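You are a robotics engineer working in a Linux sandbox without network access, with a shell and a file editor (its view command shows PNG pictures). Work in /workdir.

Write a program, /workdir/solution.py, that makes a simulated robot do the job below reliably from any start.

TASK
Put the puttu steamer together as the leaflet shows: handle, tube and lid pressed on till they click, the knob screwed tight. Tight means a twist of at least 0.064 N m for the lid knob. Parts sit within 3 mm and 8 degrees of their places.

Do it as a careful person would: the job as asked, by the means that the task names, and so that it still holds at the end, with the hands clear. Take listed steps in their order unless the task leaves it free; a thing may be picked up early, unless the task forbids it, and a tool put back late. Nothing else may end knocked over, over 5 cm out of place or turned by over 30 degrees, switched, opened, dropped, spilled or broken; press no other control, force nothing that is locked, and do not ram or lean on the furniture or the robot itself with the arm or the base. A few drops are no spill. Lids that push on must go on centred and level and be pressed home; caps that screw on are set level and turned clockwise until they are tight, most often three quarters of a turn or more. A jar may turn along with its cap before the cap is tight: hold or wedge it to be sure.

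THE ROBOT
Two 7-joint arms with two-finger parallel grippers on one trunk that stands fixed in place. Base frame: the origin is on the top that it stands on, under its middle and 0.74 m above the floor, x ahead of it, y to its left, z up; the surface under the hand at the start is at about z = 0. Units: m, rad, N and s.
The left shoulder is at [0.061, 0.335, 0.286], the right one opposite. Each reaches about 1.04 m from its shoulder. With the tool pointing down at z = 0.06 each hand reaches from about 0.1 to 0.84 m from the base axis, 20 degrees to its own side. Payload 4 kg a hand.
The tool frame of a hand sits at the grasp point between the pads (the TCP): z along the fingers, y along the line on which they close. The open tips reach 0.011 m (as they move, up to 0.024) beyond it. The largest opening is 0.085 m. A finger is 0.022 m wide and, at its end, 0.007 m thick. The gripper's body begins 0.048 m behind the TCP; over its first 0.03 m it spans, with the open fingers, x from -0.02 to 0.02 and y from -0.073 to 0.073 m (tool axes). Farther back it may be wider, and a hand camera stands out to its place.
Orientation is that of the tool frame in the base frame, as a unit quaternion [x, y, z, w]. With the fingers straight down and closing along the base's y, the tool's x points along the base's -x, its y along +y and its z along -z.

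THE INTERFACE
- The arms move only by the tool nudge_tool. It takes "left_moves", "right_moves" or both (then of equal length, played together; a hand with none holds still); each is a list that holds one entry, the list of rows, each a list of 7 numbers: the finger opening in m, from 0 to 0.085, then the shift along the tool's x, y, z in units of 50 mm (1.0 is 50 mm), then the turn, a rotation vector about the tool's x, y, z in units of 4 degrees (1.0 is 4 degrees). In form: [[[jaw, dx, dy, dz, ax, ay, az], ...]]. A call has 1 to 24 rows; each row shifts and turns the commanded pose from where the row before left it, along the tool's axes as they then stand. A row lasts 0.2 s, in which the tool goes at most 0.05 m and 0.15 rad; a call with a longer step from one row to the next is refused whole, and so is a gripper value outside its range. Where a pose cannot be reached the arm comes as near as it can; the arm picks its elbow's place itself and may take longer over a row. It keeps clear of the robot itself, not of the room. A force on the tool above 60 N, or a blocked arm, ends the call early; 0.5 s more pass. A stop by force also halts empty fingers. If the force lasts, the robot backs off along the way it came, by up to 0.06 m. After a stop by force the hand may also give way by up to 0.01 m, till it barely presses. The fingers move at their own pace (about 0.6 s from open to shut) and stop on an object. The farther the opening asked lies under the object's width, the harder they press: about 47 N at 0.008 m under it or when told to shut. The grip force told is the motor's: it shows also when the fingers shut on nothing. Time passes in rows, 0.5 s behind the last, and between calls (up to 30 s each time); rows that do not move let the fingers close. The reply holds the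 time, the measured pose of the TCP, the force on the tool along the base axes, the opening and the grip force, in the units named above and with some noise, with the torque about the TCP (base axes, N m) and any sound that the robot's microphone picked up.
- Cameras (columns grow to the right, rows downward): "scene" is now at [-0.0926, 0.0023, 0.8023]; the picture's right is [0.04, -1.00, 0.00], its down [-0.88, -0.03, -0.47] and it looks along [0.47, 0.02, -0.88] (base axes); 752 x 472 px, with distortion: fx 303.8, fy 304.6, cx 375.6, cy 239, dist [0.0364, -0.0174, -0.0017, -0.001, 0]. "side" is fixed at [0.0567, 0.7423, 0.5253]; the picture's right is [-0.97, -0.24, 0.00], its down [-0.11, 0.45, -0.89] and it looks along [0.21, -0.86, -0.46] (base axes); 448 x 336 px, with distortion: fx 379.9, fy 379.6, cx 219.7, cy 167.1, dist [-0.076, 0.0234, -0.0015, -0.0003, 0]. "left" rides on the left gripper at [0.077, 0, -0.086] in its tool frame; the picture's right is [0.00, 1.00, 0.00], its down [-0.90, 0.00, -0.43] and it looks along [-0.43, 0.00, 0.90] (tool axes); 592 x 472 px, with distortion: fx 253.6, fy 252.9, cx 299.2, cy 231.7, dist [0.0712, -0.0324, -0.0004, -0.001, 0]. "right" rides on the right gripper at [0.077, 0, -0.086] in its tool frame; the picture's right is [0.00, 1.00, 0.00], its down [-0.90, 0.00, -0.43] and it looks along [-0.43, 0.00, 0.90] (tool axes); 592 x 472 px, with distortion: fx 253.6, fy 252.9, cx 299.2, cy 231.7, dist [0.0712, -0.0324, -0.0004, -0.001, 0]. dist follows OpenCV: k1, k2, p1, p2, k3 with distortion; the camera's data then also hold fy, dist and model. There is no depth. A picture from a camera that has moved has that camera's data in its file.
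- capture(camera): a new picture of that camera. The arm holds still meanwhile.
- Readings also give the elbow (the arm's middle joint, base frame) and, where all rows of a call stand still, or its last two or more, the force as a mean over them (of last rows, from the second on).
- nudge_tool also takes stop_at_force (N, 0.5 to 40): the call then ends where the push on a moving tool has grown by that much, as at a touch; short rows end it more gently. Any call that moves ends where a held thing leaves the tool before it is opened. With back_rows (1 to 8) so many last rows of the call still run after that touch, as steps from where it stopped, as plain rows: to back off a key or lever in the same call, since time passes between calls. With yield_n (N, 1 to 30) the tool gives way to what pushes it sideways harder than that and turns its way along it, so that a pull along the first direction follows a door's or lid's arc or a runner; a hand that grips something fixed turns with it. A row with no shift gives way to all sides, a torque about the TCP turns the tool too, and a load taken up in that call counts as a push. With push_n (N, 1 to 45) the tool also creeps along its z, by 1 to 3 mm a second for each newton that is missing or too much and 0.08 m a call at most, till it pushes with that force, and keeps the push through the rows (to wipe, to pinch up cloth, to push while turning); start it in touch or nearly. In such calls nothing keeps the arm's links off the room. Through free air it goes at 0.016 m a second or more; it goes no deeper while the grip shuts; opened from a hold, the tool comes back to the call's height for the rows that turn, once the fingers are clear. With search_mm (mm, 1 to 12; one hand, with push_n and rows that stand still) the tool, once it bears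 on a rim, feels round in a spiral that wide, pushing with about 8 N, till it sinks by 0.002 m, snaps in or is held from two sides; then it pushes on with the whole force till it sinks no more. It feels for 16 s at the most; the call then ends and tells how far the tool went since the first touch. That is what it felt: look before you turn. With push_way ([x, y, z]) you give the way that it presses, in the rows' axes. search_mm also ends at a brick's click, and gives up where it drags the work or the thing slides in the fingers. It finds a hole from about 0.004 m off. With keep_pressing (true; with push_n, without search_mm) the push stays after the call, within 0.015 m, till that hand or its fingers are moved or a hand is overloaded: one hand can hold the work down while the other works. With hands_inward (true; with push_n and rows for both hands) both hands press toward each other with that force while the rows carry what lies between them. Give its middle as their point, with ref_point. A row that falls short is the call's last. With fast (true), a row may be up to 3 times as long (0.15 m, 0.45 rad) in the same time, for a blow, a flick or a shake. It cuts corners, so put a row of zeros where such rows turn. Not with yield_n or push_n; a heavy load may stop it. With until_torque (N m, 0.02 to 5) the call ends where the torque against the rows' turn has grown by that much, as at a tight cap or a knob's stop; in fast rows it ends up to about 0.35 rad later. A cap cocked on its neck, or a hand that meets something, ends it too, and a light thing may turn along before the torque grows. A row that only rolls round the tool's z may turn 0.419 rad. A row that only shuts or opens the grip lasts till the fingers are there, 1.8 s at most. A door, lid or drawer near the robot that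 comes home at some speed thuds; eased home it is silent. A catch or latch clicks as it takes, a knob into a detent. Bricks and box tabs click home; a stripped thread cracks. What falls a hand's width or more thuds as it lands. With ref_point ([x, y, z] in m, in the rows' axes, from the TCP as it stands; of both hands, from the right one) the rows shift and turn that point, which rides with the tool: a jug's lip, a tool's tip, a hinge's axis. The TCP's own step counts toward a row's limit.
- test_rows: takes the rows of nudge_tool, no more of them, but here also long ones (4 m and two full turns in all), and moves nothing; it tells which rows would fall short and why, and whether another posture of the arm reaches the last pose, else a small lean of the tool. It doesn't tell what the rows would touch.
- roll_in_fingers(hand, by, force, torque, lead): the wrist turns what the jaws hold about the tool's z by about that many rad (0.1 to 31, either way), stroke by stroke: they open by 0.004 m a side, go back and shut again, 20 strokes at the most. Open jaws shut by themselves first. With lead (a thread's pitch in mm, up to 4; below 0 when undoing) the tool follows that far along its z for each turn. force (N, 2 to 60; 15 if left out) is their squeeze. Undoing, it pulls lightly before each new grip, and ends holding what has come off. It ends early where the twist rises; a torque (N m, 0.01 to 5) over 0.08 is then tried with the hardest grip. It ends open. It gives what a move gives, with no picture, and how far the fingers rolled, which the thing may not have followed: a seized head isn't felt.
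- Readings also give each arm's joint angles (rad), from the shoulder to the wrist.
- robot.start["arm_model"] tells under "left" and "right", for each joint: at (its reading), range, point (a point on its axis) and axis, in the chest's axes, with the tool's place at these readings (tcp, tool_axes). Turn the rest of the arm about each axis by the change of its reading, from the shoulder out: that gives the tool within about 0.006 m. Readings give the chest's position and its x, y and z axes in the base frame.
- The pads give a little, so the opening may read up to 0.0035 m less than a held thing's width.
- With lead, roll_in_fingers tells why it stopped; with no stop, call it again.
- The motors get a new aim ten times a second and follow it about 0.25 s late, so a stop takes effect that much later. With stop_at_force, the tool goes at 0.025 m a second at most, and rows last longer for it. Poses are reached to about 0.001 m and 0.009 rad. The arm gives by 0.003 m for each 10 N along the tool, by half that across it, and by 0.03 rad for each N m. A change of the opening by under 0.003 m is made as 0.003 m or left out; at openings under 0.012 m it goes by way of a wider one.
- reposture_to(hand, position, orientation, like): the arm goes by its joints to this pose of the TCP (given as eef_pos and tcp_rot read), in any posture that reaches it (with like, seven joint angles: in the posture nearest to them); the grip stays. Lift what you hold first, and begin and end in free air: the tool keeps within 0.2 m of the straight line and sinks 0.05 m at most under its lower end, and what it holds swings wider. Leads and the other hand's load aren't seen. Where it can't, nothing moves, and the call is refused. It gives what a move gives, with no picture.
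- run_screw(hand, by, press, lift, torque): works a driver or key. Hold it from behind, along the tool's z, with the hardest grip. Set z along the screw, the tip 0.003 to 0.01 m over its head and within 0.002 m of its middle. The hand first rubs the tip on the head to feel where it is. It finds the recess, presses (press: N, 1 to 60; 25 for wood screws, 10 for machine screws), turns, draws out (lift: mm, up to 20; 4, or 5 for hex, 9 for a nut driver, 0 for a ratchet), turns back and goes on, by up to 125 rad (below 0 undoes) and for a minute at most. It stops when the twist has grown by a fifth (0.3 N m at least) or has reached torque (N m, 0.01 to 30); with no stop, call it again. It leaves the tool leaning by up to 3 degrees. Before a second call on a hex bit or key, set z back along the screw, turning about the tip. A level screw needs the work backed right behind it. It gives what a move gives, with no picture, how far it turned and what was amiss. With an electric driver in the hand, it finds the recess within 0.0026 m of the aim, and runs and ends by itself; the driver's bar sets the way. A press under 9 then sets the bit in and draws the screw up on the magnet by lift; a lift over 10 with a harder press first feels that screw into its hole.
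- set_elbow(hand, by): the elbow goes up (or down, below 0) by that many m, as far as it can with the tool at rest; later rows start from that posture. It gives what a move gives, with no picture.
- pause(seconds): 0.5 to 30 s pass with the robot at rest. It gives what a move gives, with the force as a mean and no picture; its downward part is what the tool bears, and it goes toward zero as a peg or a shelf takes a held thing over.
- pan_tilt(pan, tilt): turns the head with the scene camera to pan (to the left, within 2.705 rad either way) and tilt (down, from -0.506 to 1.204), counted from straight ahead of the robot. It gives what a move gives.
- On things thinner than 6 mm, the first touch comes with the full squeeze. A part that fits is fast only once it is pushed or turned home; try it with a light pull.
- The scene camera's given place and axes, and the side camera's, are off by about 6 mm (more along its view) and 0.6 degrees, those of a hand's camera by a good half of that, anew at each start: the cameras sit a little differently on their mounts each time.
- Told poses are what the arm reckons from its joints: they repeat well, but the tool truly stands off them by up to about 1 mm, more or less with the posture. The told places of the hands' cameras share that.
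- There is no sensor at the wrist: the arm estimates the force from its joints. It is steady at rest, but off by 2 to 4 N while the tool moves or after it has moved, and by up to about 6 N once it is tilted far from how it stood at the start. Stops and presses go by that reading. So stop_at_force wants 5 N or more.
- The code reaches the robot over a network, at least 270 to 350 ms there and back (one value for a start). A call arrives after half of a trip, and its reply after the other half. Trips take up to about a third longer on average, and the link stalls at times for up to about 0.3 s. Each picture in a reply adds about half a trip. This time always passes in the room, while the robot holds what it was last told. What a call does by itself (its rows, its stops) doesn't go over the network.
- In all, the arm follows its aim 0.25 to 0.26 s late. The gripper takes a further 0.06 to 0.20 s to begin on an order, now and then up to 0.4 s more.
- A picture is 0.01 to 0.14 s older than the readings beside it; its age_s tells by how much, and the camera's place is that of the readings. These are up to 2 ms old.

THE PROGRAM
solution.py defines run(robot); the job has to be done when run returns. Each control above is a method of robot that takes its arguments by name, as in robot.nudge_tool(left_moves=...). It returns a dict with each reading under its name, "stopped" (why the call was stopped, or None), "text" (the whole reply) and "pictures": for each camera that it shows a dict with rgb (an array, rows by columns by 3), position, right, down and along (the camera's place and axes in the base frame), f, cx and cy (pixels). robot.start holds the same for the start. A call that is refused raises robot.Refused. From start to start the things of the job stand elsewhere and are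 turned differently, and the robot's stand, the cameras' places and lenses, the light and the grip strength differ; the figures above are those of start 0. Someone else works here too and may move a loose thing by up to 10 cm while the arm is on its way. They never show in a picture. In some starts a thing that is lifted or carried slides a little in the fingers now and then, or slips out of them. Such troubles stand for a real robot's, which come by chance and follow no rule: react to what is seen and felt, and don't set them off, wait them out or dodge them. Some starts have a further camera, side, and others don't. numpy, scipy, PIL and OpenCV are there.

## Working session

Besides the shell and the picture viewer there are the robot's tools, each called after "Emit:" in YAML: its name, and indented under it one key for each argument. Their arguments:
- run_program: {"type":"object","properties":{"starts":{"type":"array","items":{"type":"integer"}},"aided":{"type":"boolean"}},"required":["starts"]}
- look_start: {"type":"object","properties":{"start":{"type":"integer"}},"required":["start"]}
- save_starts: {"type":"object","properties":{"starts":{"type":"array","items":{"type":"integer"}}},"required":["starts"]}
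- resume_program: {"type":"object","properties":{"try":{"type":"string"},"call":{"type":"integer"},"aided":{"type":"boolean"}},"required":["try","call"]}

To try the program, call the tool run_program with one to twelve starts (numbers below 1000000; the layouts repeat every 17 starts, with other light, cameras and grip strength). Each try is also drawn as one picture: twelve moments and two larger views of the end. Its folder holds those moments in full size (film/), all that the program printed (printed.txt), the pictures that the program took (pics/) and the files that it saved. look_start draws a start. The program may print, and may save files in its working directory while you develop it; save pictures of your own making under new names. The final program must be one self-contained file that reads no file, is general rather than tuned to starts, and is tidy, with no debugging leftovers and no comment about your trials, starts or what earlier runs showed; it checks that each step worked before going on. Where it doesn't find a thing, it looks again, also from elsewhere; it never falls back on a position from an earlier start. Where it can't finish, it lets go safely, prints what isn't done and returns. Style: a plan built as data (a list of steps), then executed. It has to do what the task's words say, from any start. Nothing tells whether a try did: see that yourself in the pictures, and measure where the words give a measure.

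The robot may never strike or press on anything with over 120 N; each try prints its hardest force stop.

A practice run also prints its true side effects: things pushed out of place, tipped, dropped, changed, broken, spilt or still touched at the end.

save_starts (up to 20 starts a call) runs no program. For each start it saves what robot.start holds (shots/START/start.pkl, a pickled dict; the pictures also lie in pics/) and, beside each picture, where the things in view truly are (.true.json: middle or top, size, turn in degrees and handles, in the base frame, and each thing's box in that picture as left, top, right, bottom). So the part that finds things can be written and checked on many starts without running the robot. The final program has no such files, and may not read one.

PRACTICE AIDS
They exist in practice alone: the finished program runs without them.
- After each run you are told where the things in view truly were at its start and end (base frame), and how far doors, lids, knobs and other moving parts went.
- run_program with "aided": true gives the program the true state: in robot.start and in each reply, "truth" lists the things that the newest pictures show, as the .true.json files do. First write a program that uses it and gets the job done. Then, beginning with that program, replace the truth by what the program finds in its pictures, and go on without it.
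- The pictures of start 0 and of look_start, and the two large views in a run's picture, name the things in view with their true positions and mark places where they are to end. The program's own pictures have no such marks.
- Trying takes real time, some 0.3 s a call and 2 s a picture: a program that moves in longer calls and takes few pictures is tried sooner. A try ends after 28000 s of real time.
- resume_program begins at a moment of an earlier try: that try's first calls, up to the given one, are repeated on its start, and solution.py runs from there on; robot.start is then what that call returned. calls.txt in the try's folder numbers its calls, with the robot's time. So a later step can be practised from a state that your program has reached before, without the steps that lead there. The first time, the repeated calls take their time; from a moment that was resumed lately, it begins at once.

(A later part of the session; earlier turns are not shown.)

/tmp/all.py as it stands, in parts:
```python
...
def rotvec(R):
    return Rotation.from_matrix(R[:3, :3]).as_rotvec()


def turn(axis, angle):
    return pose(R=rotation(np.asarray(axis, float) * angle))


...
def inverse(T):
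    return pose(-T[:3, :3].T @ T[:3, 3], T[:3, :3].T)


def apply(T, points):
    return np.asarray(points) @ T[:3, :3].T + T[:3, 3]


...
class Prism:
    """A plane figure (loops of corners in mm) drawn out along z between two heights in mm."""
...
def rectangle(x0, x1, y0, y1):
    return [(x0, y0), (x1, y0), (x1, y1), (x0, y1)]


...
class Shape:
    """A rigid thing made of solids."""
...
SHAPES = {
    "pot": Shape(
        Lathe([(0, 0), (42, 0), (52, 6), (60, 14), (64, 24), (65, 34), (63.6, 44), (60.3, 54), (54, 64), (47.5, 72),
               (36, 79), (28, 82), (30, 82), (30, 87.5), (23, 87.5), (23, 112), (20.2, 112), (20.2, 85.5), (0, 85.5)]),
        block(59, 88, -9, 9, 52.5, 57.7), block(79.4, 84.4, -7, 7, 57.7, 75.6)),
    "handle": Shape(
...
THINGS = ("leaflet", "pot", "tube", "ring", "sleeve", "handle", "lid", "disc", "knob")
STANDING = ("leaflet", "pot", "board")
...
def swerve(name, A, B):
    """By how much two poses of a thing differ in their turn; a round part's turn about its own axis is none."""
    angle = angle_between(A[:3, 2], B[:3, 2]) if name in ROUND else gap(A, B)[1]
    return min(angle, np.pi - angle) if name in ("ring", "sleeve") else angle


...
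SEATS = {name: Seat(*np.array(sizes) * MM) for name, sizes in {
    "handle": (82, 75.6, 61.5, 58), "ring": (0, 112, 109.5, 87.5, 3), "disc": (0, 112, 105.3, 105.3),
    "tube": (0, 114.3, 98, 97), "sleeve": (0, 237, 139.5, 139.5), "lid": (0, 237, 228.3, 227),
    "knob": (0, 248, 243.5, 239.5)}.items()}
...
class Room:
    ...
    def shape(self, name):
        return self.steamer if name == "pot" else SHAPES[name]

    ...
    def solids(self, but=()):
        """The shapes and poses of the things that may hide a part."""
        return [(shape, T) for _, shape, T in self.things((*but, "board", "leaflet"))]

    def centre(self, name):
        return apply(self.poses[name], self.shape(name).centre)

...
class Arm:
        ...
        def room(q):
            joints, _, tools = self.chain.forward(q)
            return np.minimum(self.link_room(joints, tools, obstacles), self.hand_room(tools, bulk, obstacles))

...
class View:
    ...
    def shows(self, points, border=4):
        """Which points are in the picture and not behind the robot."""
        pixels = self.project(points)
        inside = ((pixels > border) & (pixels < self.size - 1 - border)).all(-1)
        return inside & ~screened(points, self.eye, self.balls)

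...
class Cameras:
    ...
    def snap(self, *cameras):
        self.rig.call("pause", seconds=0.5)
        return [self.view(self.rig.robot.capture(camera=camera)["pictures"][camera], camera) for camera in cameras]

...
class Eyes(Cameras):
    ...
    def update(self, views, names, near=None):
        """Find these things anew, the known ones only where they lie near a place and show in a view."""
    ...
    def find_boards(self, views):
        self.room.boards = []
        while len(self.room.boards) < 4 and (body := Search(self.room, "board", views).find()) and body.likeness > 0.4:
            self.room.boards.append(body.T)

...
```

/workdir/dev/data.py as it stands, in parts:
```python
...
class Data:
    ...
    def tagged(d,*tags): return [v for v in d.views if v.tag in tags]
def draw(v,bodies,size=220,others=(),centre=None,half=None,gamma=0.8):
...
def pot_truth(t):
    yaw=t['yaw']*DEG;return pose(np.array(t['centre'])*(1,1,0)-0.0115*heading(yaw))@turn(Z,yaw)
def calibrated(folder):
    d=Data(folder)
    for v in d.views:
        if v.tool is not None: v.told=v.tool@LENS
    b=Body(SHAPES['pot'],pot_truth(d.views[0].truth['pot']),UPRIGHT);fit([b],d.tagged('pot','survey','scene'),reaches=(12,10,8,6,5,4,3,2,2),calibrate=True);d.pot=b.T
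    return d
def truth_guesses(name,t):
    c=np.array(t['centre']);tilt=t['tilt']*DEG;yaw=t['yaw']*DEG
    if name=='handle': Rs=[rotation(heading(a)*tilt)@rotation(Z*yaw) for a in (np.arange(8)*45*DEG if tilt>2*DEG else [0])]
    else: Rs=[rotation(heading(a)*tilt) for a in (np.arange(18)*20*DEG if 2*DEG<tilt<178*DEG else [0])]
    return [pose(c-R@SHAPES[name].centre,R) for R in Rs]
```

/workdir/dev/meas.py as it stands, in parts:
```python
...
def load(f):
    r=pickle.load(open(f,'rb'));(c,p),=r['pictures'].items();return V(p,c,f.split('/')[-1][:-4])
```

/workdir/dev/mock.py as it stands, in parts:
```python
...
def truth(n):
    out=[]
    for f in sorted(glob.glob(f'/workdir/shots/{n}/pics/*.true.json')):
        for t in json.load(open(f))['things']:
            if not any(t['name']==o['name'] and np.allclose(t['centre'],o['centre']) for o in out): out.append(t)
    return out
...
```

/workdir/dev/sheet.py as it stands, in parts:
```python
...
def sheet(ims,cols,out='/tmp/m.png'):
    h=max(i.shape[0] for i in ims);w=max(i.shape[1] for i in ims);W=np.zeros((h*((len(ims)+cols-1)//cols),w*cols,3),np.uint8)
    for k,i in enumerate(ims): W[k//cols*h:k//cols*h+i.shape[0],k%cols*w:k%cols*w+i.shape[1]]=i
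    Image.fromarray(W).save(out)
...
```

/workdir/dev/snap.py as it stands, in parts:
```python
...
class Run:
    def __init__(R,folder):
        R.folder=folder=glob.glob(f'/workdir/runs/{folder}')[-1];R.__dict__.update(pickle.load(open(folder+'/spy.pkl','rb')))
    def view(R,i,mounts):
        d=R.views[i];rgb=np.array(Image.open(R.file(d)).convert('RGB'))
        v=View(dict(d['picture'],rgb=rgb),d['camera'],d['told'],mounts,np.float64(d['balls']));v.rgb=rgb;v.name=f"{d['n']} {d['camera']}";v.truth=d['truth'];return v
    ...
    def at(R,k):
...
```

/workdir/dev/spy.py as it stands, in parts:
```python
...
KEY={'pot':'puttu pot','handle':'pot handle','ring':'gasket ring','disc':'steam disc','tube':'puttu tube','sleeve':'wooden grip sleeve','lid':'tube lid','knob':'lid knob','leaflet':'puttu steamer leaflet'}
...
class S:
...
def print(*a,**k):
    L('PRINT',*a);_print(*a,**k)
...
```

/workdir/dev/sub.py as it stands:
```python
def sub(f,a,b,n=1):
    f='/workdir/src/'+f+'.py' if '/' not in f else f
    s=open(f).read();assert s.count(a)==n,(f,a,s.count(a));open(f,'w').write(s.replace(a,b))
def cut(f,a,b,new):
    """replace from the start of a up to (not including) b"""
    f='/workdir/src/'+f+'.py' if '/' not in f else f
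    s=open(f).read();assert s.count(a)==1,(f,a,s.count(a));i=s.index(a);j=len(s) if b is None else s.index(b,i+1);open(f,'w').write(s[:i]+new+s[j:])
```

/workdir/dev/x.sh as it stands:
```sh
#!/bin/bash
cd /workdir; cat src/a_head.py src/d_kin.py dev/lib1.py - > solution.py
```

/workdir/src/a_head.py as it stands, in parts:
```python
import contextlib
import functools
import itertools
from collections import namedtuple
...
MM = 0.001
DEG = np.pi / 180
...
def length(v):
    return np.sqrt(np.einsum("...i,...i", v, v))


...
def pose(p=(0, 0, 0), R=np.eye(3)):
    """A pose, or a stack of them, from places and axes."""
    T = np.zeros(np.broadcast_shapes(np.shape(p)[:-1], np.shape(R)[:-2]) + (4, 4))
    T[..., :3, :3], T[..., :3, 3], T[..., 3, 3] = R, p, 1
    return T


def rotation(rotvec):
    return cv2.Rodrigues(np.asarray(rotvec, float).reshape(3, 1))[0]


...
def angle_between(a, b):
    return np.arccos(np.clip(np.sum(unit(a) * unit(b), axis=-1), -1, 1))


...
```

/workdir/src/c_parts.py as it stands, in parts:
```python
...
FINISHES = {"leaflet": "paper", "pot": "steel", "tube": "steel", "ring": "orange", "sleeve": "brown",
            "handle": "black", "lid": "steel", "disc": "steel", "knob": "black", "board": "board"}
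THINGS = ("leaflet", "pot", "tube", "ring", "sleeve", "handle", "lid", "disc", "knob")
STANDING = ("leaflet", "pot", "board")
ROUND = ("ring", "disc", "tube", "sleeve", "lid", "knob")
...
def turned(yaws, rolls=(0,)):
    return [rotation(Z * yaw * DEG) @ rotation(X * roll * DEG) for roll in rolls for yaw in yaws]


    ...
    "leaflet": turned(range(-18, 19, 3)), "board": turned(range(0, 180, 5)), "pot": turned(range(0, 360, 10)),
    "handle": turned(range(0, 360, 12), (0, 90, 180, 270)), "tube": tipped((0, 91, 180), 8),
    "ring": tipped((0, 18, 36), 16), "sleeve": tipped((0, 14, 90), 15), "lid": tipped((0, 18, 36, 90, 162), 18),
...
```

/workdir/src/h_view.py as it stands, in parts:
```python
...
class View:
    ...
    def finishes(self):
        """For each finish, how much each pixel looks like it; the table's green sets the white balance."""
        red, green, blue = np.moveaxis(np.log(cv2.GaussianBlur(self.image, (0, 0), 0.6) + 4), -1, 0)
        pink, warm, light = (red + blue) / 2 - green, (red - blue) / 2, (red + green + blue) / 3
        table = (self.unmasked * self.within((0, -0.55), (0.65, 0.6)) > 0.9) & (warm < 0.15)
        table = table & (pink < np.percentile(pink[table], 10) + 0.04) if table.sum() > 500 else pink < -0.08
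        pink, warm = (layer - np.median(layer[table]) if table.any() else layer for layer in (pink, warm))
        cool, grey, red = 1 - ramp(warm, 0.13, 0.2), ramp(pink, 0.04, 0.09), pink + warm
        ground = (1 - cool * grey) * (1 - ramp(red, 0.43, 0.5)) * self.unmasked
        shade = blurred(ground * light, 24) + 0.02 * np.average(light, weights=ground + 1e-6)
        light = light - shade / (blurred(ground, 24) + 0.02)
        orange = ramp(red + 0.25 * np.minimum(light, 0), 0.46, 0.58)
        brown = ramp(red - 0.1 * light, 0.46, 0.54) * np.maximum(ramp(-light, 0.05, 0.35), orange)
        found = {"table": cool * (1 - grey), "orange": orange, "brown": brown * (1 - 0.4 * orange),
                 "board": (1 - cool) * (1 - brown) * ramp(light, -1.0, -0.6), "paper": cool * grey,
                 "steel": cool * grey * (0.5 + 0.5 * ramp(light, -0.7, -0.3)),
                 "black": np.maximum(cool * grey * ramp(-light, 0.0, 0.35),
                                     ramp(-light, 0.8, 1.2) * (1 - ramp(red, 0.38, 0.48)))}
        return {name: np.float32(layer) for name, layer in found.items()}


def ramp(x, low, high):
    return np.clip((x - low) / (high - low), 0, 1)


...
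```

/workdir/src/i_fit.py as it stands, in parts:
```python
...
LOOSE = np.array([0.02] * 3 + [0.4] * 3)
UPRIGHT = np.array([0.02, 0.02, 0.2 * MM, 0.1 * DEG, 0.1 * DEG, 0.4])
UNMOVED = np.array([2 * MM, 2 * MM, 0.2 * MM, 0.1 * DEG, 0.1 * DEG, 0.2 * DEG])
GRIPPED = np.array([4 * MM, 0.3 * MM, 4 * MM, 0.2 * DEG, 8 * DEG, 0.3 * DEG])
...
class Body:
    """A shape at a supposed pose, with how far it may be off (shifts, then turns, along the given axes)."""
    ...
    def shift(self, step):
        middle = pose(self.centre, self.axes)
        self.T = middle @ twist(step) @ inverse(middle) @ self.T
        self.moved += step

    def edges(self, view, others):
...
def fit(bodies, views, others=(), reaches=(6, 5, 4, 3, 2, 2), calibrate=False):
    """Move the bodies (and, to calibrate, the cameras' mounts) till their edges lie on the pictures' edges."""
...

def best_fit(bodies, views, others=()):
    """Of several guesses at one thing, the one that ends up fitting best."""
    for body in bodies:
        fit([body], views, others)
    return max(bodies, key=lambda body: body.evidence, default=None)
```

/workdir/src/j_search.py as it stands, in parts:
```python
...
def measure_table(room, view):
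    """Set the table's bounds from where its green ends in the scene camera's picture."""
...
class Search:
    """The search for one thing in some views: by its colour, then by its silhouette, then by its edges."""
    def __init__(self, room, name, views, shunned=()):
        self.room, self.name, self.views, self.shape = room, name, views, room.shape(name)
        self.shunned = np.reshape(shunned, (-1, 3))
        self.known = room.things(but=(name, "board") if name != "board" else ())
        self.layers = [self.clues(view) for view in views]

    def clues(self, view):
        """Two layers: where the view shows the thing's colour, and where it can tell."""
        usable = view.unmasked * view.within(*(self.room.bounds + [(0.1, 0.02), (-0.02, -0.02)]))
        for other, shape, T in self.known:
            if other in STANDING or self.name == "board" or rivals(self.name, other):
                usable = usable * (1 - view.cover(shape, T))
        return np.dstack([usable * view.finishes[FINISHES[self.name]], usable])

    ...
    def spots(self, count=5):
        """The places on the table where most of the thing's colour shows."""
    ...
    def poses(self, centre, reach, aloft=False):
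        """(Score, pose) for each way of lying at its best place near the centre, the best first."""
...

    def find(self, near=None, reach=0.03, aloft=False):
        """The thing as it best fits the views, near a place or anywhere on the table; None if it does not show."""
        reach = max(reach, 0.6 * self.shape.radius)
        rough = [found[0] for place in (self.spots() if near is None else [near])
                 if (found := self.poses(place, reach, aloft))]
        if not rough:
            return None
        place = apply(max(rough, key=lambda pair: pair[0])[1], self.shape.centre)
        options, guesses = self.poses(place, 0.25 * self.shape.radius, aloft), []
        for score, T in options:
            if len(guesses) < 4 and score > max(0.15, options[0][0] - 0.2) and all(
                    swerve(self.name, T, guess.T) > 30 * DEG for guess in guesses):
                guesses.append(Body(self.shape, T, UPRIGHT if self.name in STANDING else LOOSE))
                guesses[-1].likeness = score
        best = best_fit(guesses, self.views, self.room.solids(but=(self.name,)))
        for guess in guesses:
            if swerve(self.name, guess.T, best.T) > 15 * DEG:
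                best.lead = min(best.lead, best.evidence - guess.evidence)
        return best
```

```bash
cd /workdir && PYTHONPATH=dev python - <<'EOF'
from sub import *
sub('src/a_head.py','import contextlib\n','import contextlib\nimport copy\n')
sub('src/i_fit.py','        self.moved += step\n','        self.moved = self.moved + step\n')
s=open('src/i_fit.py').read()
s+='''

def polished(body, views, others=(), patience=8):
    """A fitted body, refitted from nudged poses for as long as that helps."""
    nudge = np.minimum(body.spread, 2.5 * MM * np.repeat([1, 1.5 / body.shape.radius], 3))
    dice, idle = np.random.default_rng(0), 0
    while idle < patience:
        trial = copy.copy(body)
        trial.shift(dice.normal(0, nudge))
        fit([trial], views, others)
        idle = 0 if trial.evidence > body.evidence + 3 + 0.02 * abs(body.evidence) else idle + 1
        body = trial if trial.evidence > body.evidence else body
    return body
'''
open('src/i_fit.py','w').write(s)
cut('src/j_search.py','        options, guesses = self.poses(place, 0.25','        for guess in guesses:\n            if swerve','''        close = any(length(view.eye - place) < 0.25 + self.shape.radius for view in self.views)
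        guesses, others = self.guesses(place, aloft, close), self.room.solids(but=(self.name,))
        best = best_fit(guesses, self.views, others)
        if best and close:
            guesses = [polished(guess, self.views, others, 8 if guess is best else 3)
                       for guess in sorted(guesses, key=lambda guess: -guess.evidence)[:3]]
            best = max(guesses, key=lambda guess: guess.evidence)
''')
sub('src/j_search.py','''    def find(self, near=None''','''    def guesses(self, place, aloft, many):
        """Bodies at the unlike poses whose silhouettes suit a place best."""
        count, apart = ((36, 5) if self.name == "pot" else (10, 12)) if many else (4, 30)
        options, found = self.poses(place, 0.25 * self.shape.radius, aloft), []
        for score, T in options:
            if len(found) < count and score > max(0.15, options[0][0] - 0.2) and all(
                    swerve(self.name, T, body.T) > apart * DEG for body in found):
                found.append(Body(self.shape, T, UPRIGHT if self.name in STANDING else LOOSE))
                found[-1].likeness = score
        return found

    def find(self, near=None''')
EOF
cat > dev/reg.py <<'EOF'
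"""regression of Search.find on spied runs: python dev/reg.py RUN[:maxk]...   or 024_startN (pairs of close views)"""
exec(open('/workdir/dev/snap.py').read())
import os
def truth_fit(room,name,t,views):
    if name=='pot': gs=[pot_truth(t)]
    else:
        gs=truth_guesses(name,t)
        if name=='handle' and t['tilt']>60: gs=[pose(np.array(t['centre'])-R@SHAPES[name].centre,R) for R in [rotation(Z*(t['yaw']+y)*DEG)@rotation(X*r*DEG) for r in (90,180,270) for y in (0,90,180,270)]]
    bs=[Body(room.shape(name),T,UPRIGHT if name in STANDING else LOOSE) for T in gs]
    o=room.solids(but=(name,))
    for b in bs: fit([b],views,o,(3,2,2))
    return polished(max(bs,key=lambda b:b.evidence),views,o,4)
def d2(b): return 'None' if b is None else f"s{b.support:.2f} l{b.likeness:.2f} ev{b.evidence:.0f} t{angle_between(b.T[:3,2],Z)/DEG:.0f}"
bad=n=T0=0
def check(tag,search,args,kw,t):
    global bad,n,T0
    name,views=search.name,search.views
    if os.environ.get('ONLY') and name not in os.environ['ONLY'].split(): return
    if min(length(v.eye-t['centre']) for v in views)>float(os.environ.get('FAR',0.33)) or not any(v.shows(np.array([t['centre']]))[0] for v in views): return
    t0=time.time();b=search.find(*args,**kw);dt=time.time()-t0;T0+=dt
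    tb=truth_fit(search.room,name,t,views)
    ok=b is not None and length(b.centre-tb.centre)<(1.5 if len(views)>1 else 3)*MM and swerve(name,b.T,tb.T)<5*DEG
    n+=1;bad+=not ok
    if not ok or os.environ.get('ALL'): print(tag,name,len(views),'OK ' if ok else 'BAD',d2(b),'' if b is None else f'{(b.centre-tb.centre)*1e3} sw{swerve(name,b.T,tb.T)/DEG:.0f}','| true',d2(tb),f'{dt:.1f}s',flush=True)
for f in sys.argv[1:]:
    f,_,top=f.partition(':')
    if f.startswith('024'):
        d=calibrated('/workdir/runs/'+f);room=d.room;room.poses['pot']=d.pot;vs=d.tagged('scene')[-1:]+d.tagged('pot')
        measure_table(room,vs[0]);d.eyes.update(vs,('leaflet',));d.eyes.find_boards(vs);d.eyes.update(vs,THINGS[2:])
        for name in SEATS:
            views=d.tagged(name)
            if not views or name not in views[-1].truth: continue
            t=views[-1].truth[name];room.poses.pop(name,None)
            for vv in (views,views[-1:]): check(f[4:],Search(room,name,vv),[np.array(t['centre'])+(0.008,-0.006,0.003),0.04],{},t)
        continue
    R=Run(f)
    for k,s in enumerate(R.snaps[:int(top or 9999)]):
        if s['what']!='find' or s['extra'][0] in('board','leaflet') or s['extra'][0] not in s['truth']: continue
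        j,s,args=R.at(k)
        if s['extra'][0]=='tube' and s['truth']['tube']['tilt']<10 and not os.environ.get('STAND'): continue
        check(f'{f[2:]} #{k}',j.search,args,s['kw'],s['truth'][s['extra'][0]])
print(bad,'bad of',n,f'{T0:.0f}s')
EOF
export OMP_NUM_THREADS=1 OPENBLAS_NUM_THREADS=1; (python dev/reg.py 027_start0 026_start0 > /tmp/r0.txt 2>&1 &  python dev/reg.py 027_start3 > /tmp/r3.txt 2>&1; wait); cut -c1-150 /tmp/r0.txt /tmp/r3.txt | head -50
```

```text
7_start0 #10 tube 1 BAD s0.61 l0.58 ev336 t91 [-0.17  0.02 -0.28] sw179 | true s0.41 l1.00 ev126 t89 0.4s
7_start0 #25 handle 1 BAD s0.60 l0.49 ev210 t7 [-0.75 -2.1  -4.42] sw8 | true s0.57 l1.00 ev190 t1 0.6s
7_start0 #105 pot 2 BAD s0.39 l0.42 ev221 t0 [41.37  1.44 -0.  ] sw41 | true s0.51 l1.00 ev623 t0 3.0s
6_start0 #20 handle 1 BAD s0.60 l0.49 ev210 t6 [-0.71 -2.11 -4.39] sw7 | true s0.58 l1.00 ev194 t1 0.7s
6_start0 #41 pot 1 BAD s0.18 l0.52 ev-141 t0 [-25.45   7.49  -0.04] sw68 | true s0.57 l1.00 ev369 t0 1.3s
6_start0 #58 pot 1 BAD s0.52 l0.50 ev261 t0 [-7.98 10.23 -0.  ] sw68 | true s0.56 l1.00 ev362 t0 1.5s
6_start0 #60 pot 1 BAD s0.49 l0.54 ev248 t0 [10.2   1.47 -0.01] sw53 | true s0.54 l1.00 ev344 t0 1.2s
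6_start0 #79 pot 1 BAD s0.51 l0.51 ev248 t0 [-7.75 14.13 -0.01] sw88 | true s0.56 l1.00 ev358 t0 1.5s
6_start0 #81 pot 1 BAD s0.51 l0.50 ev264 t0 [-8.11 10.36 -0.01] sw69 | true s0.56 l1.00 ev365 t0 1.4s
6_start0 #98 pot 1 BAD s0.48 l0.48 ev216 t0 [-5.45  3.65  0.  ] sw33 | true s0.50 l1.00 ev281 t0 1.5s
6_start0 #100 pot 1 BAD s0.47 l0.54 ev234 t0 [10.35  1.76 -0.01] sw54 | true s0.54 l1.00 ev350 t0 1.2s
6_start0 #116 pot 1 BAD s0.43 l0.52 ev186 t0 [12.6  17.83  0.02] sw142 | true s0.53 l1.00 ev309 t0 1.3s
6_start0 #117 pot 1 BAD s0.14 l0.50 ev-212 t0 [-3.39 -9.79 -0.05] sw48 | true s0.53 l1.00 ev309 t0 1.2s
6_start0 #125 pot 1 BAD s0.43 l0.52 ev195 t0 [11.82  3.46 -0.  ] sw65 | true s0.52 l1.00 ev313 t0 1.4s
6_start0 #161 pot 1 BAD s0.53 l0.50 ev278 t0 [-8.51 13.05 -0.02] sw85 | true s0.58 l1.00 ev382 t0 1.3s
6_start0 #162 pot 1 BAD s0.53 l0.50 ev281 t0 [-8.69 11.46 -0.02] sw77 | true s0.58 l1.00 ev382 t0 1.4s
16 bad of 96 195s
7_start3 #15 tube 1 BAD s0.62 l0.59 ev356 t91 [ 3.58 -8.51  6.28] sw22 | true s0.16 l1.00 ev-163 t91 0.4s
7_start3 #30 handle 1 BAD s0.51 l0.34 ev134 t10 [-4.57  0.3  -8.81] sw10 | true s0.59 l1.00 ev201 t1 0.7s
7_start3 #31 handle 2 BAD s0.41 l0.37 ev156 t15 [-0.31  0.19  0.15] sw14 | true s0.55 l1.00 ev340 t0 1.6s
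7_start3 #33 lid 2 BAD s0.61 l0.72 ev240 t2 [-0.55 -0.48 -1.34] sw1 | true s0.63 l1.00 ev237 t0 0.7s
7_start3 #40 handle 2 BAD s0.51 l0.44 ev307 t172 [-0.18 -0.65 -2.52] sw172 | true s0.54 l1.00 ev346 t1 1.1s
5 bad of 41 68s
```

```bash
cd /workdir && export OMP_NUM_THREADS=1 OPENBLAS_NUM_THREADS=1; python - <<'EOF'
exec(open('/workdir/dev/snap.py').read())
R=Run('027_start3')
ims=[]
for k in (30,31,40):
    j,s,args=R.at(k);S=j.search;t=s['truth']['handle'];c=np.array(t['centre']);T0=truth_guesses('handle',t)[0]
    o=j.room.solids(but=('handle',))
    place=apply(S.poses(args[0],0.04)[0][1],S.shape.centre)
    print(k,'place',(place-c)*1e3)
    for g in S.guesses(place,False,True):
        a=f"{g.likeness:.2f} {(g.centre-c)*1e3} {rotvec(inverse(T0)@g.T)/DEG}"
        h=Body(g.shape,g.T,np.array([.02,.02,.02,.002,.002,.4]));fit([h],S.views,o,(8,6,5,4,3,2));e1=h.evidence;h.spread=LOOSE;fit([h],S.views,o,(3,2,2))
        fit([g],S.views,o);print('  ',a,f'-> {g.evidence:.0f} | level {e1:.0f} {h.evidence:.0f}')
    for v,l in zip(S.views,S.layers):
        ims.append(draw(v,[Body(S.shape,T0)],260));v.rgb=np.dstack([np.uint8(255*l[...,0])]*3);ims.append(draw(v,[Body(S.shape,T0)],260))
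sheet(ims[:8],4,'/tmp/s.png')
EOF
```

```text
30 place [-5.68 -2.97 -8.  ]
   0.37 [ 3.11 -7.2  -8.  ] [89.84 -6.28 -6.28] -> 17 | level -68 -67
   0.36 [ 3.11 -2.    2.  ] [-89.84   6.28  -6.28] -> -64 | level -70 -71
   0.36 [ 3.11 -2.    0.  ] [179.56 -12.56  -0.  ] -> 56 | level 59 76
   0.35 [-4.7 -4.6 -8. ] [-89.96  -3.14   3.14] -> 1 | level -25 -23
   0.34 [ -2.1   -9.81 -10.  ] [  0.   0. 172.] -> -60 | level -82 -73
   0.34 [ 3.11 -2.   -0.  ] [ 0.  0. -8.] -> 13 | level 58 58
   0.34 [ 5.71 -7.2  -3.  ] [  -8.61 -123.13  123.13] -> -62 | level -83 -54
   0.34 [ -4.7  -2.  -10. ] [0. 0. 4.] -> 71 | level 16 22
   0.34 [ 5.71 -4.6   0.  ] [ 12.56 179.56   0.  ] -> -17 | level -28 -14
   0.34 [ 0.5 -4.6  2. ] [  8.61 123.13 123.13] -> -65 | level -76 -68
31 place [-0.28 -1.12  2.  ]
   0.38 [-1.9  -0.15  2.  ] [-89.96  -3.14   3.14] -> -52 | level -64 -59
   0.37 [ 0.7  -0.15 -0.  ] [0. 0. 4.] -> 56 | level 21 38
   0.37 [ 0.7  -2.75 -8.  ] [  -4.37  125.24 -125.24] -> 19 | level 11 10
   0.37 [ 5.91 -2.75  2.  ] [89.84 -6.28 -6.28] -> -12 | level -29 20
   0.36 [ 0.7  -0.15 -5.  ] [179.89   6.28   0.  ] -> 102 | level 79 107
   0.36 [ 3.3  -2.75  0.  ] [179.56 -12.56  -0.  ] -> -46 | level 94 119
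   0.36 [ 0.7  -5.35  0.  ] [   6.28 -179.89   -0.  ] -> -34 | level -84 -58
   0.35 [ 0.7  -5.35 -0.  ] [  -0.   -0. -176.] -> -68 | level -63 -68
   0.35 [ 0.7  -0.15 -3.  ] [89.96  3.14  3.14] -> 3 | level 28 23
   0.34 [-4.51 -5.35 -8.  ] [  8.61 123.13 123.13] -> -144 | level -182 -142
40 place [-0.91 -2.15 -3.  ]
   0.47 [-2.54 -1.17  2.  ] [-89.96  -3.14   3.14] -> 112 | level 73 105
   0.47 [ 2.67 -3.77 -3.  ] [  -4.37  125.24 -125.24] -> 36 | level 17 28
   0.45 [ 2.67  1.43 -3.  ] [89.96  3.14  3.14] -> 66 | level 19 48
   0.44 [ 0.06 -3.77 -5.  ] [   6.28 -179.89   -0.  ] -> -7 | level -153 -5
   0.44 [ 0.06 -1.17 -5.  ] [179.89   6.28   0.  ] -> 185 | level 185 300
   0.44 [ 0.06 -1.17 -0.  ] [0. 0. 4.] -> 195 | level 353 349
   0.44 [-2.54 -1.17  2.  ] [   4.37 -125.24 -125.24] -> -10 | level -35 -17
   0.44 [ 2.67  1.43 -3.  ] [89.84 -6.28 -6.28] -> 43 | level -11 30
   0.43 [ 0.06 -3.77 -0.  ] [  -0.   -0. -176.] -> -45 | level -82 -59
   0.41 [ 0.06 -1.17 -0.  ] [ 0.  0. -8.] -> 11 | level 276 318
```

View /tmp/s.png

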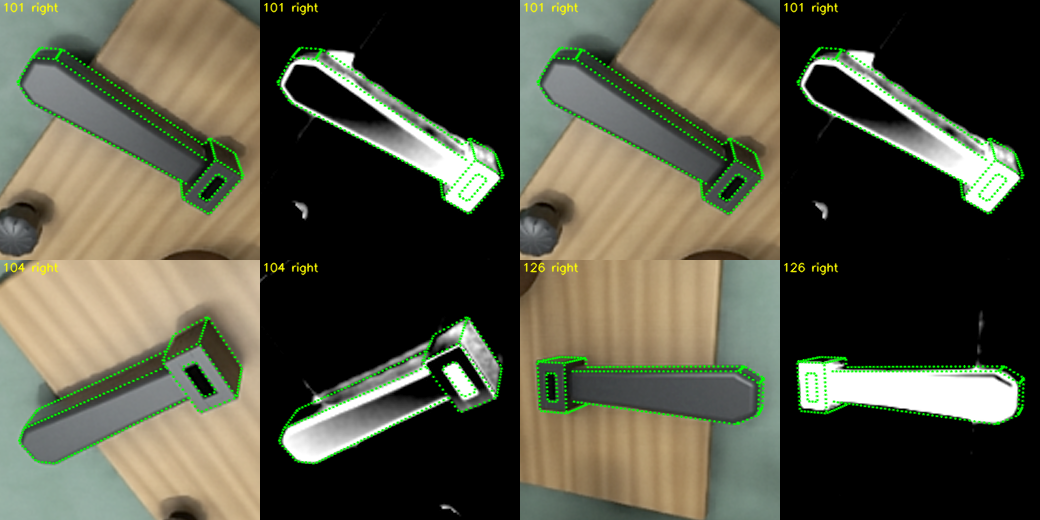

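```bash
cd /workdir && export OMP_NUM_THREADS=1 OPENBLAS_NUM_THREADS=1; python - <<'EOF'
exec(open('/workdir/dev/snap.py').read())
cases=[]
for f,ks in (('027_start3',(31,40)),('027_start0',(26,))):
    R=Run(f)
    for k in ks:
        j,s,args=R.at(k);cases.append((j.search.views,s['truth']['handle']))
for n in (0,2,5,7):
    d=calibrated(f'/workdir/runs/024_start{n}');vs=d.tagged('handle');cases.append((vs,vs[-1].truth['handle']))
def model(c,grow=0):
    o=[(8,-8-grow),(93,-12.1-grow),(102,-7-grow),(102,7+grow),(93,12.1+grow),(8,8+grow)]
    i=[(8,-8-grow+c),(92.5,-12.1-grow+c),(102-c,-7-grow+c*.6),(102-c,7+grow-c*.6),(92.5,12.1+grow-c),(8,8+grow-c)]
    return Shape(Prism([rectangle(-8, 8, -13, 13), rectangle(-2.9, 2.9, -7.4, 7.4)[::-1]], 0, 22),*([Prism([o],c,16-c),Prism([i],0,16)] if c else [Prism([o],0,16)]))
for c,g in ((0,0),(1.5,0),(2,0),(2,0.5),(3,0.5),(2,1)):
    sh=model(c,g);out=[]
    for vs,t in cases:
        bs=[Body(sh,T) for T in truth_guesses('handle',t)]
        b=polished(best_fit(bs,vs),vs,(),3);out.append(f"{b.support:.2f}/{b.evidence:.0f}/{length(b.centre-t['centre'])*1e3:.1f}")
    print(c,g,*out)
for n in range(17):
    T=json.load(open(glob.glob(f'shots/{n}/pics/*scene*.true.json')[0]));T=T if isinstance(T,list) else T.get('things',T)
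    print(n,' '.join(f"{k}{t['tilt']:.0f}" for k,nm in KEY.items() for t in T if t['name']==nm and k in SEATS and (t['tilt']>3 and k!='tube')),end=' | ')
EOF
```

```text
0 0 0.55/338/0.7 0.54/348/0.6 0.57/341/0.4 0.55/370/0.2 0.52/377/1.6 0.53/359/0.5 0.52/341/0.6
1.5 0 0.47/315/1.4 0.51/394/0.4 0.55/423/1.9 0.56/572/0.8 0.46/380/1.6 0.48/401/1.8 0.44/314/1.0
2 0 0.48/327/1.4 0.55/473/1.9 0.54/414/1.6 0.48/378/1.1 0.48/405/1.4 0.50/453/2.0 0.44/313/1.3
2 0.5 0.48/330/1.4 0.57/523/0.7 0.60/507/1.2 0.58/585/0.5 0.44/320/1.4 0.51/454/0.9 0.43/294/1.2
3 0.5 0.60/548/1.9 0.65/677/1.8 0.56/447/1.7 0.50/443/0.9 0.50/452/1.6 0.55/532/0.8 0.46/349/1.2
2 1 0.48/338/1.1 0.50/395/1.1 0.57/460/0.9 0.51/467/0.7 0.41/234/1.4 0.50/457/1.0 0.43/286/1.1
0  | 1 sleeve11 knob180 | 2 sleeve15 | 3  | 4 handle10 disc30 lid20 | 5 ring18 lid16 | 6 ring18 knob4 | 7 handle11 lid18 | 8 ring18 lid15 knob180 | 9  | 10 sleeve20 lid18 | 11 ring20 sleeve17 knob4 | 12 disc25 | 13 ring19 | 14 lid20 knob63 | 15 sleeve16 lid16 | 16 handle10 disc23 knob69 | 
```

```bash
cd /workdir && PYTHONPATH=dev python - <<'EOF'
from sub import *
sub('src/h_view.py','''"black": np.maximum(cool * grey * ramp(-light, 0.0, 0.35),''','''"black": np.maximum(cool * grey * (0.5 + 0.5 * ramp(-light, 0.0, 0.35)),''')
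sub('src/c_parts.py','turned(range(0, 360, 12), (0, 90, 180, 270))','turned(range(0, 360, 6), (0, 90, 180, 270))')
sub('src/i_fit.py','''UNMOVED =''','''SLIDING = np.array([0.02, 0.02, 0.02, 0.1 * DEG, 0.1 * DEG, 0.4])
UNMOVED =''')
sub('src/j_search.py','''        return np.dstack([usable * view.finishes[FINISHES[self.name]], usable])''','''        parts = [self.name, *(self.room.mounted if self.name == "pot" else ())]
        return np.dstack([usable * np.max([view.finishes[FINISHES[part]] for part in parts], 0), usable])''')
cut('src/j_search.py','    def guesses(self','''        for guess in guesses:
            if swerve''','''    def guesses(self, place, aloft, many):
        """Bodies at the unlike poses whose silhouettes suit a place best, each slid onto the edges near it."""
        count, apart = ((36, 5) if self.name == "pot" else (10, 12)) if many else (4, 30)
        options, chosen = self.poses(place, 0.25 * self.shape.radius, aloft), []
        for score, T in options:
            if len(chosen) < count and score > max(0.15, options[0][0] - 0.2) and all(
                    swerve(self.name, T, other) > apart * DEG for _, other in chosen):
                chosen.append((score, T))
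        for score, T in chosen:
            body = Body(self.shape, T, np.minimum(self.spread, SLIDING))
            fit([body], self.views, self.others, (7, 5, 4))
            body.spread, body.likeness = self.spread, score
            yield body

    def find(self, near=None, reach=0.03, aloft=False):
        """The thing as it best fits the views, near a place or anywhere on the table; None if it does not show."""
        reach = max(reach, 0.6 * self.shape.radius)
        rough = [found[0] for place in (self.spots() if near is None else [near])
                 if (found := self.poses(place, reach, aloft))]
        if not rough:
            return None
        place = apply(max(rough, key=lambda pair: pair[0])[1], self.shape.centre)
        close = any(length(view.eye - place) < 0.25 + self.shape.radius for view in self.views)
        guesses = list(self.guesses(place, aloft, close))
        if near is not None and self.name in self.room.poses:
            guesses.append(Body(self.shape, self.room.poses[self.name], self.spread))
        best = best_fit(guesses, self.views, self.others)
        if best and close:
            guesses = [polished(guess, self.views, self.others, 8 if guess is best else 3)
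                       for guess in sorted(guesses, key=lambda guess: -guess.evidence)[:3]]
            best = max(guesses, key=lambda guess: guess.evidence)
''')
sub('src/j_search.py','''        self.layers = [self.clues''','''        self.others, self.spread = room.solids(but=(name,)), UPRIGHT if name in STANDING else LOOSE
        self.layers = [self.clues''')
EOF
sed -i 's/^        j,s,args=R.at(k)$/        j,s,args=R.at(k)\n        if not os.environ.get("KNOWN"): j.room.poses.pop(s["extra"][0],None)/' dev/reg.py
export OMP_NUM_THREADS=1 OPENBLAS_NUM_THREADS=1; (python dev/reg.py 027_start0 026_start0:101 024_start{0,1,2} > /tmp/r0.txt 2>&1 &  python dev/reg.py 027_start3 024_start{3,4,5,6,7,8} > /tmp/r3.txt 2>&1; wait); cut -c1-150 /tmp/r0.txt /tmp/r3.txt | head -50
```

```text
7_start0 #10 tube 1 BAD s0.61 l0.58 ev336 t91 [-0.16  0.02 -0.28] sw179 | true s0.41 l1.00 ev126 t89 0.5s
7_start0 #25 handle 1 BAD s0.60 l0.52 ev208 t7 [-0.7  -1.99 -4.16] sw7 | true s0.57 l1.00 ev190 t1 0.8s
7_start0 #49 disc 1 BAD s0.79 l0.49 ev165 t5 [ 0.47 -0.02 -1.25] sw6 | true s0.78 l1.00 ev172 t2 0.3s
6_start0 #20 handle 1 BAD s0.61 l0.53 ev212 t6 [-0.72 -2.12 -4.39] sw7 | true s0.58 l1.00 ev194 t1 2.1s
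6_start0 #78 pot 1 BAD s0.51 l0.49 ev249 t0 [-8.14 10.15 -0.01] sw68 | true s0.56 l1.00 ev358 t0 1.8s
6_start0 #79 pot 1 BAD s0.51 l0.51 ev249 t0 [-7.73 14.15 -0.01] sw88 | true s0.56 l1.00 ev358 t0 2.2s
6_start0 #82 pot 1 BAD s0.50 l0.56 ev261 t0 [ 5.39 -0.37 -0.01] sw28 | true s0.56 l1.00 ev365 t0 2.2s
6_start0 #98 pot 1 BAD s0.15 l0.48 ev-182 t0 [-18.18  -6.25  -0.03] sw33 | true s0.50 l1.00 ev281 t0 1.8s
start1 handle 1 BAD s0.51 l0.47 ev155 t4 [-4.52  2.51 -5.85] sw4 | true s0.52 l1.00 ev173 t7 0.8s
start1 disc 1 BAD s0.52 l0.63 ev124 t130 [ 0.2   1.69 -7.22] sw132 | true s0.65 l1.00 ev160 t2 0.3s
start2 disc 1 BAD s0.56 l0.67 ev140 t132 [-0.9   1.64 -8.01] sw133 | true s0.72 l1.00 ev183 t0 0.4s
11 bad of 99 216s
7_start3 #15 tube 1 BAD s0.62 l0.59 ev355 t91 [ 3.57 -8.51  6.28] sw22 | true s0.16 l1.00 ev-163 t91 0.4s
7_start3 #30 handle 1 BAD s0.55 l0.47 ev165 t1 [-1.61 -1.95 -3.73] sw1 | true s0.59 l1.00 ev201 t1 0.8s
7_start3 #33 lid 2 BAD s0.63 l0.72 ev242 t1 [-0.55 -0.52 -1.45] sw1 | true s0.63 l1.00 ev237 t0 0.8s
start3 disc 2 BAD s0.18 l0.44 ev-79 t37 [ 49.74 -36.32  -2.35] sw36 | true s0.69 l1.00 ev161 t1 0.9s
start3 disc 1 BAD s0.32 l0.45 ev5 t42 [ 45.93 -19.83  18.91] sw43 | true s0.78 l1.00 ev100 t0 0.4s
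start3 knob 1 BAD s0.64 l0.64 ev64 t15 [ 0.75 -1.13  0.75] sw11 | true s0.62 l1.00 ev61 t4 0.3s
start4 handle 2 BAD s0.41 l0.50 ev189 t173 [ 0.02  0.59 -2.72] sw180 | true s0.45 l1.00 ev251 t10 1.9s
start4 handle 1 BAD s0.49 l0.48 ev144 t169 [ -4.69  12.08 -30.86] sw178 | true s0.48 l1.00 ev158 t12 1.2s
start5 handle 1 BAD s0.57 l0.43 ev213 t179 [-0.38  0.57 -6.09] sw180 | true s0.57 l1.00 ev220 t1 1.0s
start6 handle 1 BAD s0.51 l0.42 ev158 t4 [-1.34  2.08 -2.35] sw4 | true s0.50 l1.00 ev163 t0 1.0s
start7 handle 1 BAD s0.42 l0.50 ev95 t170 [ 0.36 -1.78 -5.22] sw179 | true s0.51 l1.00 ev165 t10 0.9s
start7 disc 2 BAD None  | true s0.55 l1.00 ev144 t1 0.1s
start7 disc 1 BAD None  | true s0.61 l1.00 ev108 t0 0.1s
start8 disc 2 BAD None  | true s0.66 l1.00 ev129 t4 0.1s
start8 disc 1 BAD None  | true s0.70 l1.00 ev76 t1 0.1s
start8 lid 2 BAD s0.39 l0.49 ev75 t12 [-38.03  44.66   7.34] sw12 | true s0.31 l1.00 ev-7 t0 1.0s
16 bad of 121 143s
```

```bash
cd /workdir && cat > dev/reg2.py <<'EOF'
"""global identification from the calibration views"""
exec(open('/workdir/dev/snap.py').read())
for f in sys.argv[1:]:
    d=calibrated('/workdir/runs/024_start'+f);room=d.room;room.poses['pot']=d.pot;vs=d.tagged('scene')[-1:]+d.tagged('pot')
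    t0=time.time();measure_table(room,vs[0]);d.eyes.update(vs,('leaflet',));d.eyes.find_boards(vs);d.eyes.update(vs,THINGS[2:])
    tr={}
    for v in d.views[:12][::-1]+d.views[12:]: tr={**v.truth,**tr}
    tr.update(vs[0].truth);out=[]
    for n in SEATS:
        if n not in room.poses: out.append(n+':none');continue
        e=length(room.centre(n)-tr[n]['centre'])*1e3
        if e>8: out.append(f"{n}:{e:.0f}(at {min(tr,key=lambda o:length(room.centre(n)-tr[o]['centre']))})")
    print(f,*out,f'{time.time()-t0:.0f}s',flush=True)
EOF
export OMP_NUM_THREADS=1 OPENBLAS_NUM_THREADS=1; (python dev/reg2.py 0 1 2 3 4 > /tmp/r0.txt 2>&1 &  python dev/reg2.py 5 6 7 8 > /tmp/r3.txt 2>&1; wait); cat /tmp/r0.txt /tmp/r3.txt
```

```text
0 31s
1 42s
2 40s
3 disc:598(at lid) tube:20(at tube) lid:618(at disc) 33s
4 handle:10(at handle) 40s
5 lid:10(at lid) 29s
6 tube:61(at tube) 36s
7 disc:587(at lid) lid:582(at disc) 40s
8 disc:494(at lid) lid:504(at disc) 38s
```

```bash
cd /workdir && cat > /tmp/t.py <<'EOF'
exec(open('/workdir/dev/snap.py').read())
for f in sys.argv[1:]:
    d=calibrated('/workdir/runs/024_start'+f);room=d.room;room.poses['pot']=d.pot;vs=d.tagged('scene')[-1:]+d.tagged('pot')
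    measure_table(room,vs[0]);d.eyes.update(vs,('leaflet',));d.eyes.find_boards(vs);d.eyes.update(vs,THINGS[2:5])
    tr={}
    for v in d.views[:12][::-1]+d.views[12:]: tr={**v.truth,**tr}
    tr.update(vs[0].truth)
    for name in ('handle','lid','disc','knob'):
        S=Search(room,name,vs);out=[]
        for p in S.spots():
            r=S.poses(p,max(0.03,0.6*S.shape.radius))
            if not r: continue
            c=apply(r[0][1],S.shape.centre);at=min(tr,key=lambda o:length(c-tr[o]['centre']))
            b=best_fit(list(S.guesses(c,False,False)),vs,S.others)
            out.append(f"{at if length(c-tr[at]['centre'])<0.05 else '-'} {r[0][0]:.2f}"+(f"/{b.support:.2f}/{b.evidence:.0f}" if b else ''))
        print(f,name,'|',' | '.join(out),flush=True)
EOF
export OMP_NUM_THREADS=1 OPENBLAS_NUM_THREADS=1; (python /tmp/t.py 3 7 4 > /tmp/r0.txt 2>&1 &  python /tmp/t.py 8 1 5 > /tmp/r3.txt 2>&1; wait); cat /tmp/r0.txt /tmp/r3.txt
```

```text
3 handle | handle 0.52/0.39/149 | lid 0.27/0.24/-46 | disc 0.20/0.36/19 | knob 0.19/0.25/-77 | - 0.22/0.34/12
3 lid | lid 0.49/0.32/4 | disc 0.53/0.29/-3 | handle 0.29/0.20/-108 | - 0.36/0.39/32 | - 0.20/0.30/-0
3 disc | lid 0.45/0.28/-7 | disc 0.51/0.41/55 | handle 0.33/0.21/-90 | - 0.38/0.30/0 | handle 0.28/0.21/-89
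3 knob | handle 0.48/0.29/-1 | handle 0.45/0.25/-13 | knob 0.60/0.41/58 | handle 0.42/0.31/2 | lid 0.21/0.29/-2
7 handle | handle 0.57/0.47/401 | disc 0.32/0.29/-5 | - 0.42/0.18/-274 | lid 0.19/0.23/-58 | tube 0.14/0.42/63
7 lid | lid 0.53/0.39/56 | disc 0.57/0.27/-25 | handle 0.48/0.19/-187 | handle 0.40/0.18/-185 | knob 0.15
7 disc | lid 0.53/0.26/-26 | disc 0.62/0.44/95 | handle 0.50/0.15/-233 | handle 0.44/0.15/-245 | handle 0.36/0.18/-179
7 knob | - 0.55/0.28/-17 | handle 0.40/0.31/4 | disc 0.35/0.33/9 | knob 0.52/0.40/45 | lid 0.29/0.33/12
4 handle | handle 0.62/0.39/118 | lid 0.19/0.18/-171 | handle 0.46/0.34/44 | - 0.19/0.20/-202 | disc 0.16/0.20/-82
4 lid | lid 0.54/0.42/154 | handle 0.37/0.38/80 | handle 0.33/0.40/96 | disc 0.26/0.25/-35 | knob 0.16/0.16/-252
4 disc | lid 0.50/0.24/-50 | handle 0.35/0.26/-30 | handle 0.32/0.26/-30 | disc 0.45/0.36/31 | knob 0.26/0.19/-187
4 knob | - 0.51/0.30/1 | handle 0.52/0.35/12 | handle 0.51/0.39/20 | knob 0.63/0.45/92 | lid 0.31/0.31/5
8 handle | handle 0.58/0.50/746 | knob 0.33/0.26/-18 | disc 0.30/0.22/-112 | lid 0.11 | handle 0.35/0.21/-328
8 lid | disc 0.51/0.24/-92 | lid 0.35/0.24/-41 | handle 0.39/0.19/-215 | handle 0.34/0.19/-292 | knob 0.19/0.17/-102
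8 disc | disc 0.73/0.48/223 | lid 0.36/0.27/-20 | handle 0.41/0.18/-236 | handle 0.36/0.15/-320 | handle 0.40/0.19/-213
8 knob | handle 0.51/0.27/-23 | handle 0.49/0.23/-79 | knob 0.60/0.48/57 | disc 0.31/0.28/-4 | lid 0.18/0.34/15
1 handle | handle 0.61/0.41/168 | lid 0.23/0.19/-113 | disc 0.30/0.19/-310 | - 0.43/0.22/-104 | knob 0.25/0.19/-152
1 lid | lid 0.66/0.25/-52 | disc 0.59/0.20/-243 | handle 0.30/0.21/-105 | handle 0.26/0.19/-117 | lid 0.59/0.35/51
1 disc | lid 0.60/0.23/-61 | disc 0.81/0.52/564 | handle 0.35/0.21/-89 | handle 0.34/0.21/-94 | lid 0.59/0.23/-56
1 knob | handle 0.56/0.32/9 | handle 0.55/0.26/-15 | knob 0.65/0.53/367 | disc 0.25/0.21/-126 | lid 0.26/0.27/-15
5 handle | handle 0.53/0.48/121 | disc 0.18/0.18/-79 | lid 0.23/0.30/-2 | - 0.20/0.28/-11 | - 0.31/0.32/11
5 lid | lid 0.52/0.38/47 | disc 0.47/0.23/-58 | handle 0.27/0.35/21 | handle 0.25/0.31/2 | knob 0.17/0.24/-33
5 disc | disc 0.59/0.34/27 | lid 0.48/0.30/-2 | handle 0.28/0.25/-20 | handle 0.27/0.26/-19 | knob 0.19/0.26/-23
5 knob | handle 0.50/0.44/24 | handle 0.54/0.29/-2 | disc 0.34/0.30/0 | knob 0.48/0.37/23 | lid 0.23/0.31/2
```

```bash
cd /workdir && PYTHONPATH=dev python - <<'EOF'
from sub import *
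sub('src/c_parts.py','"handle", "lid", "disc", "knob")\nSTANDING','"handle", "disc", "lid", "knob")\nSTANDING')
s=open('src/j_search.py').read()
i=s.index('    def guesses(self')
s=s[:i]+'''    def guesses(self, place, aloft, many):
        """Bodies fitted from the unlike poses whose silhouettes suit a place best."""
        count, apart = ((36, 5) if self.name == "pot" else (10, 12)) if many else (3, 30)
        options, chosen = self.poses(place, 0.25 * self.shape.radius, aloft), []
        for score, T in options:
            if len(chosen) < count and score > max(0.15, options[0][0] - 0.2) and all(
                    swerve(self.name, T, other) > apart * DEG for _, other in chosen):
                chosen.append((score, T))
        return [self.fitted(T, score) for score, T in chosen]

    def fitted(self, T, likeness):
        """A body fitted from this pose, at first without tilting it."""
        body = Body(self.shape, T, np.minimum(self.spread, SLIDING))
        fit([body], self.views, self.others, (7, 5, 4))
        body.spread, body.likeness = self.spread, likeness
        fit([body], self.views, self.others, (4, 3, 2, 2))
        return body

    def refined(self, bodies):
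        """The best of these bodies and of its turned-over twins after polishing, with its lead over unlike ones."""
        bodies = sorted(bodies, key=lambda body: -body.evidence)[:3]
        bodies = [polished(body, self.views, self.others, 3) for body in bodies]
        best, middle = strongest(bodies), pose(self.shape.points.mean(0))
        for roll in {"handle": (90, 180, 270), "pot": ()}.get(self.name, (180,)):
            twin = self.fitted(best.T @ middle @ turn(X, roll * DEG) @ inverse(middle), best.likeness)
            bodies.append(polished(twin, self.views, self.others, 3))
        best = polished(strongest(bodies), self.views, self.others)
        best.lead = min((best.evidence - body.evidence for body in bodies
                         if swerve(self.name, body.T, best.T) > 25 * DEG), default=np.inf)
        return best

    def find(self, near=None, reach=0.03, aloft=False):
        """The thing as it best fits the views, near a place or anywhere on the table; None if it does not show."""
        reach = max(reach, 0.6 * self.shape.radius)
        rough = [found[0] for place in (self.spots() if near is None else [near])
                 if (found := self.poses(place, reach, aloft))]
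        rough.sort(key=lambda pair: -pair[0])
        bodies = [strongest(guesses) for score, T in rough[:3] if score > rough[0][0] - 0.15
                  and (guesses := self.guesses(apply(T, self.shape.centre), aloft, False))]
        if near is not None and self.name in self.room.poses and (known := self.fitted(self.room.poses[self.name], 1)).sure:
            bodies = [strongest([known, *bodies])]
        best = max(bodies, key=lambda body: body.support + body.likeness, default=None)
        if best is None or self.name in ("board", "leaflet") or all(
                length(view.eye - best.centre) > 0.22 + self.shape.radius for view in self.views):
            return best
        return self.refined([best, *self.guesses(best.centre, aloft, True)])
'''
open('src/j_search.py','w').write(s)
cut('src/i_fit.py','def best_fit','def polished','''def strongest(bodies):
    return max(bodies, key=lambda body: body.evidence)


def best_fit(bodies, views, others=()):
    """Of several guesses at one thing, the one that ends up fitting best."""
    for body in bodies:
        fit([body], views, others)
    return strongest(bodies)


''')
sub('src/i_fit.py','        body = trial if trial.evidence > body.evidence else body\n','        body = strongest([body, trial])\n')
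EOF
export OMP_NUM_THREADS=1 OPENBLAS_NUM_THREADS=1; (python dev/reg2.py 0 1 2 3 4 > /tmp/r0.txt 2>&1 &  python dev/reg2.py 5 6 7 8 > /tmp/r3.txt 2>&1; wait); cat /tmp/r0.txt /tmp/r3.txt
```

```text
0 40s
1 35s
2 45s
3 tube:10(at tube) lid:30(at lid) 38s
4 handle:21(at handle) 35s
5 lid:18(at lid) 33s
6 tube:none 37s
7 44s
8 lid:none 42s
```

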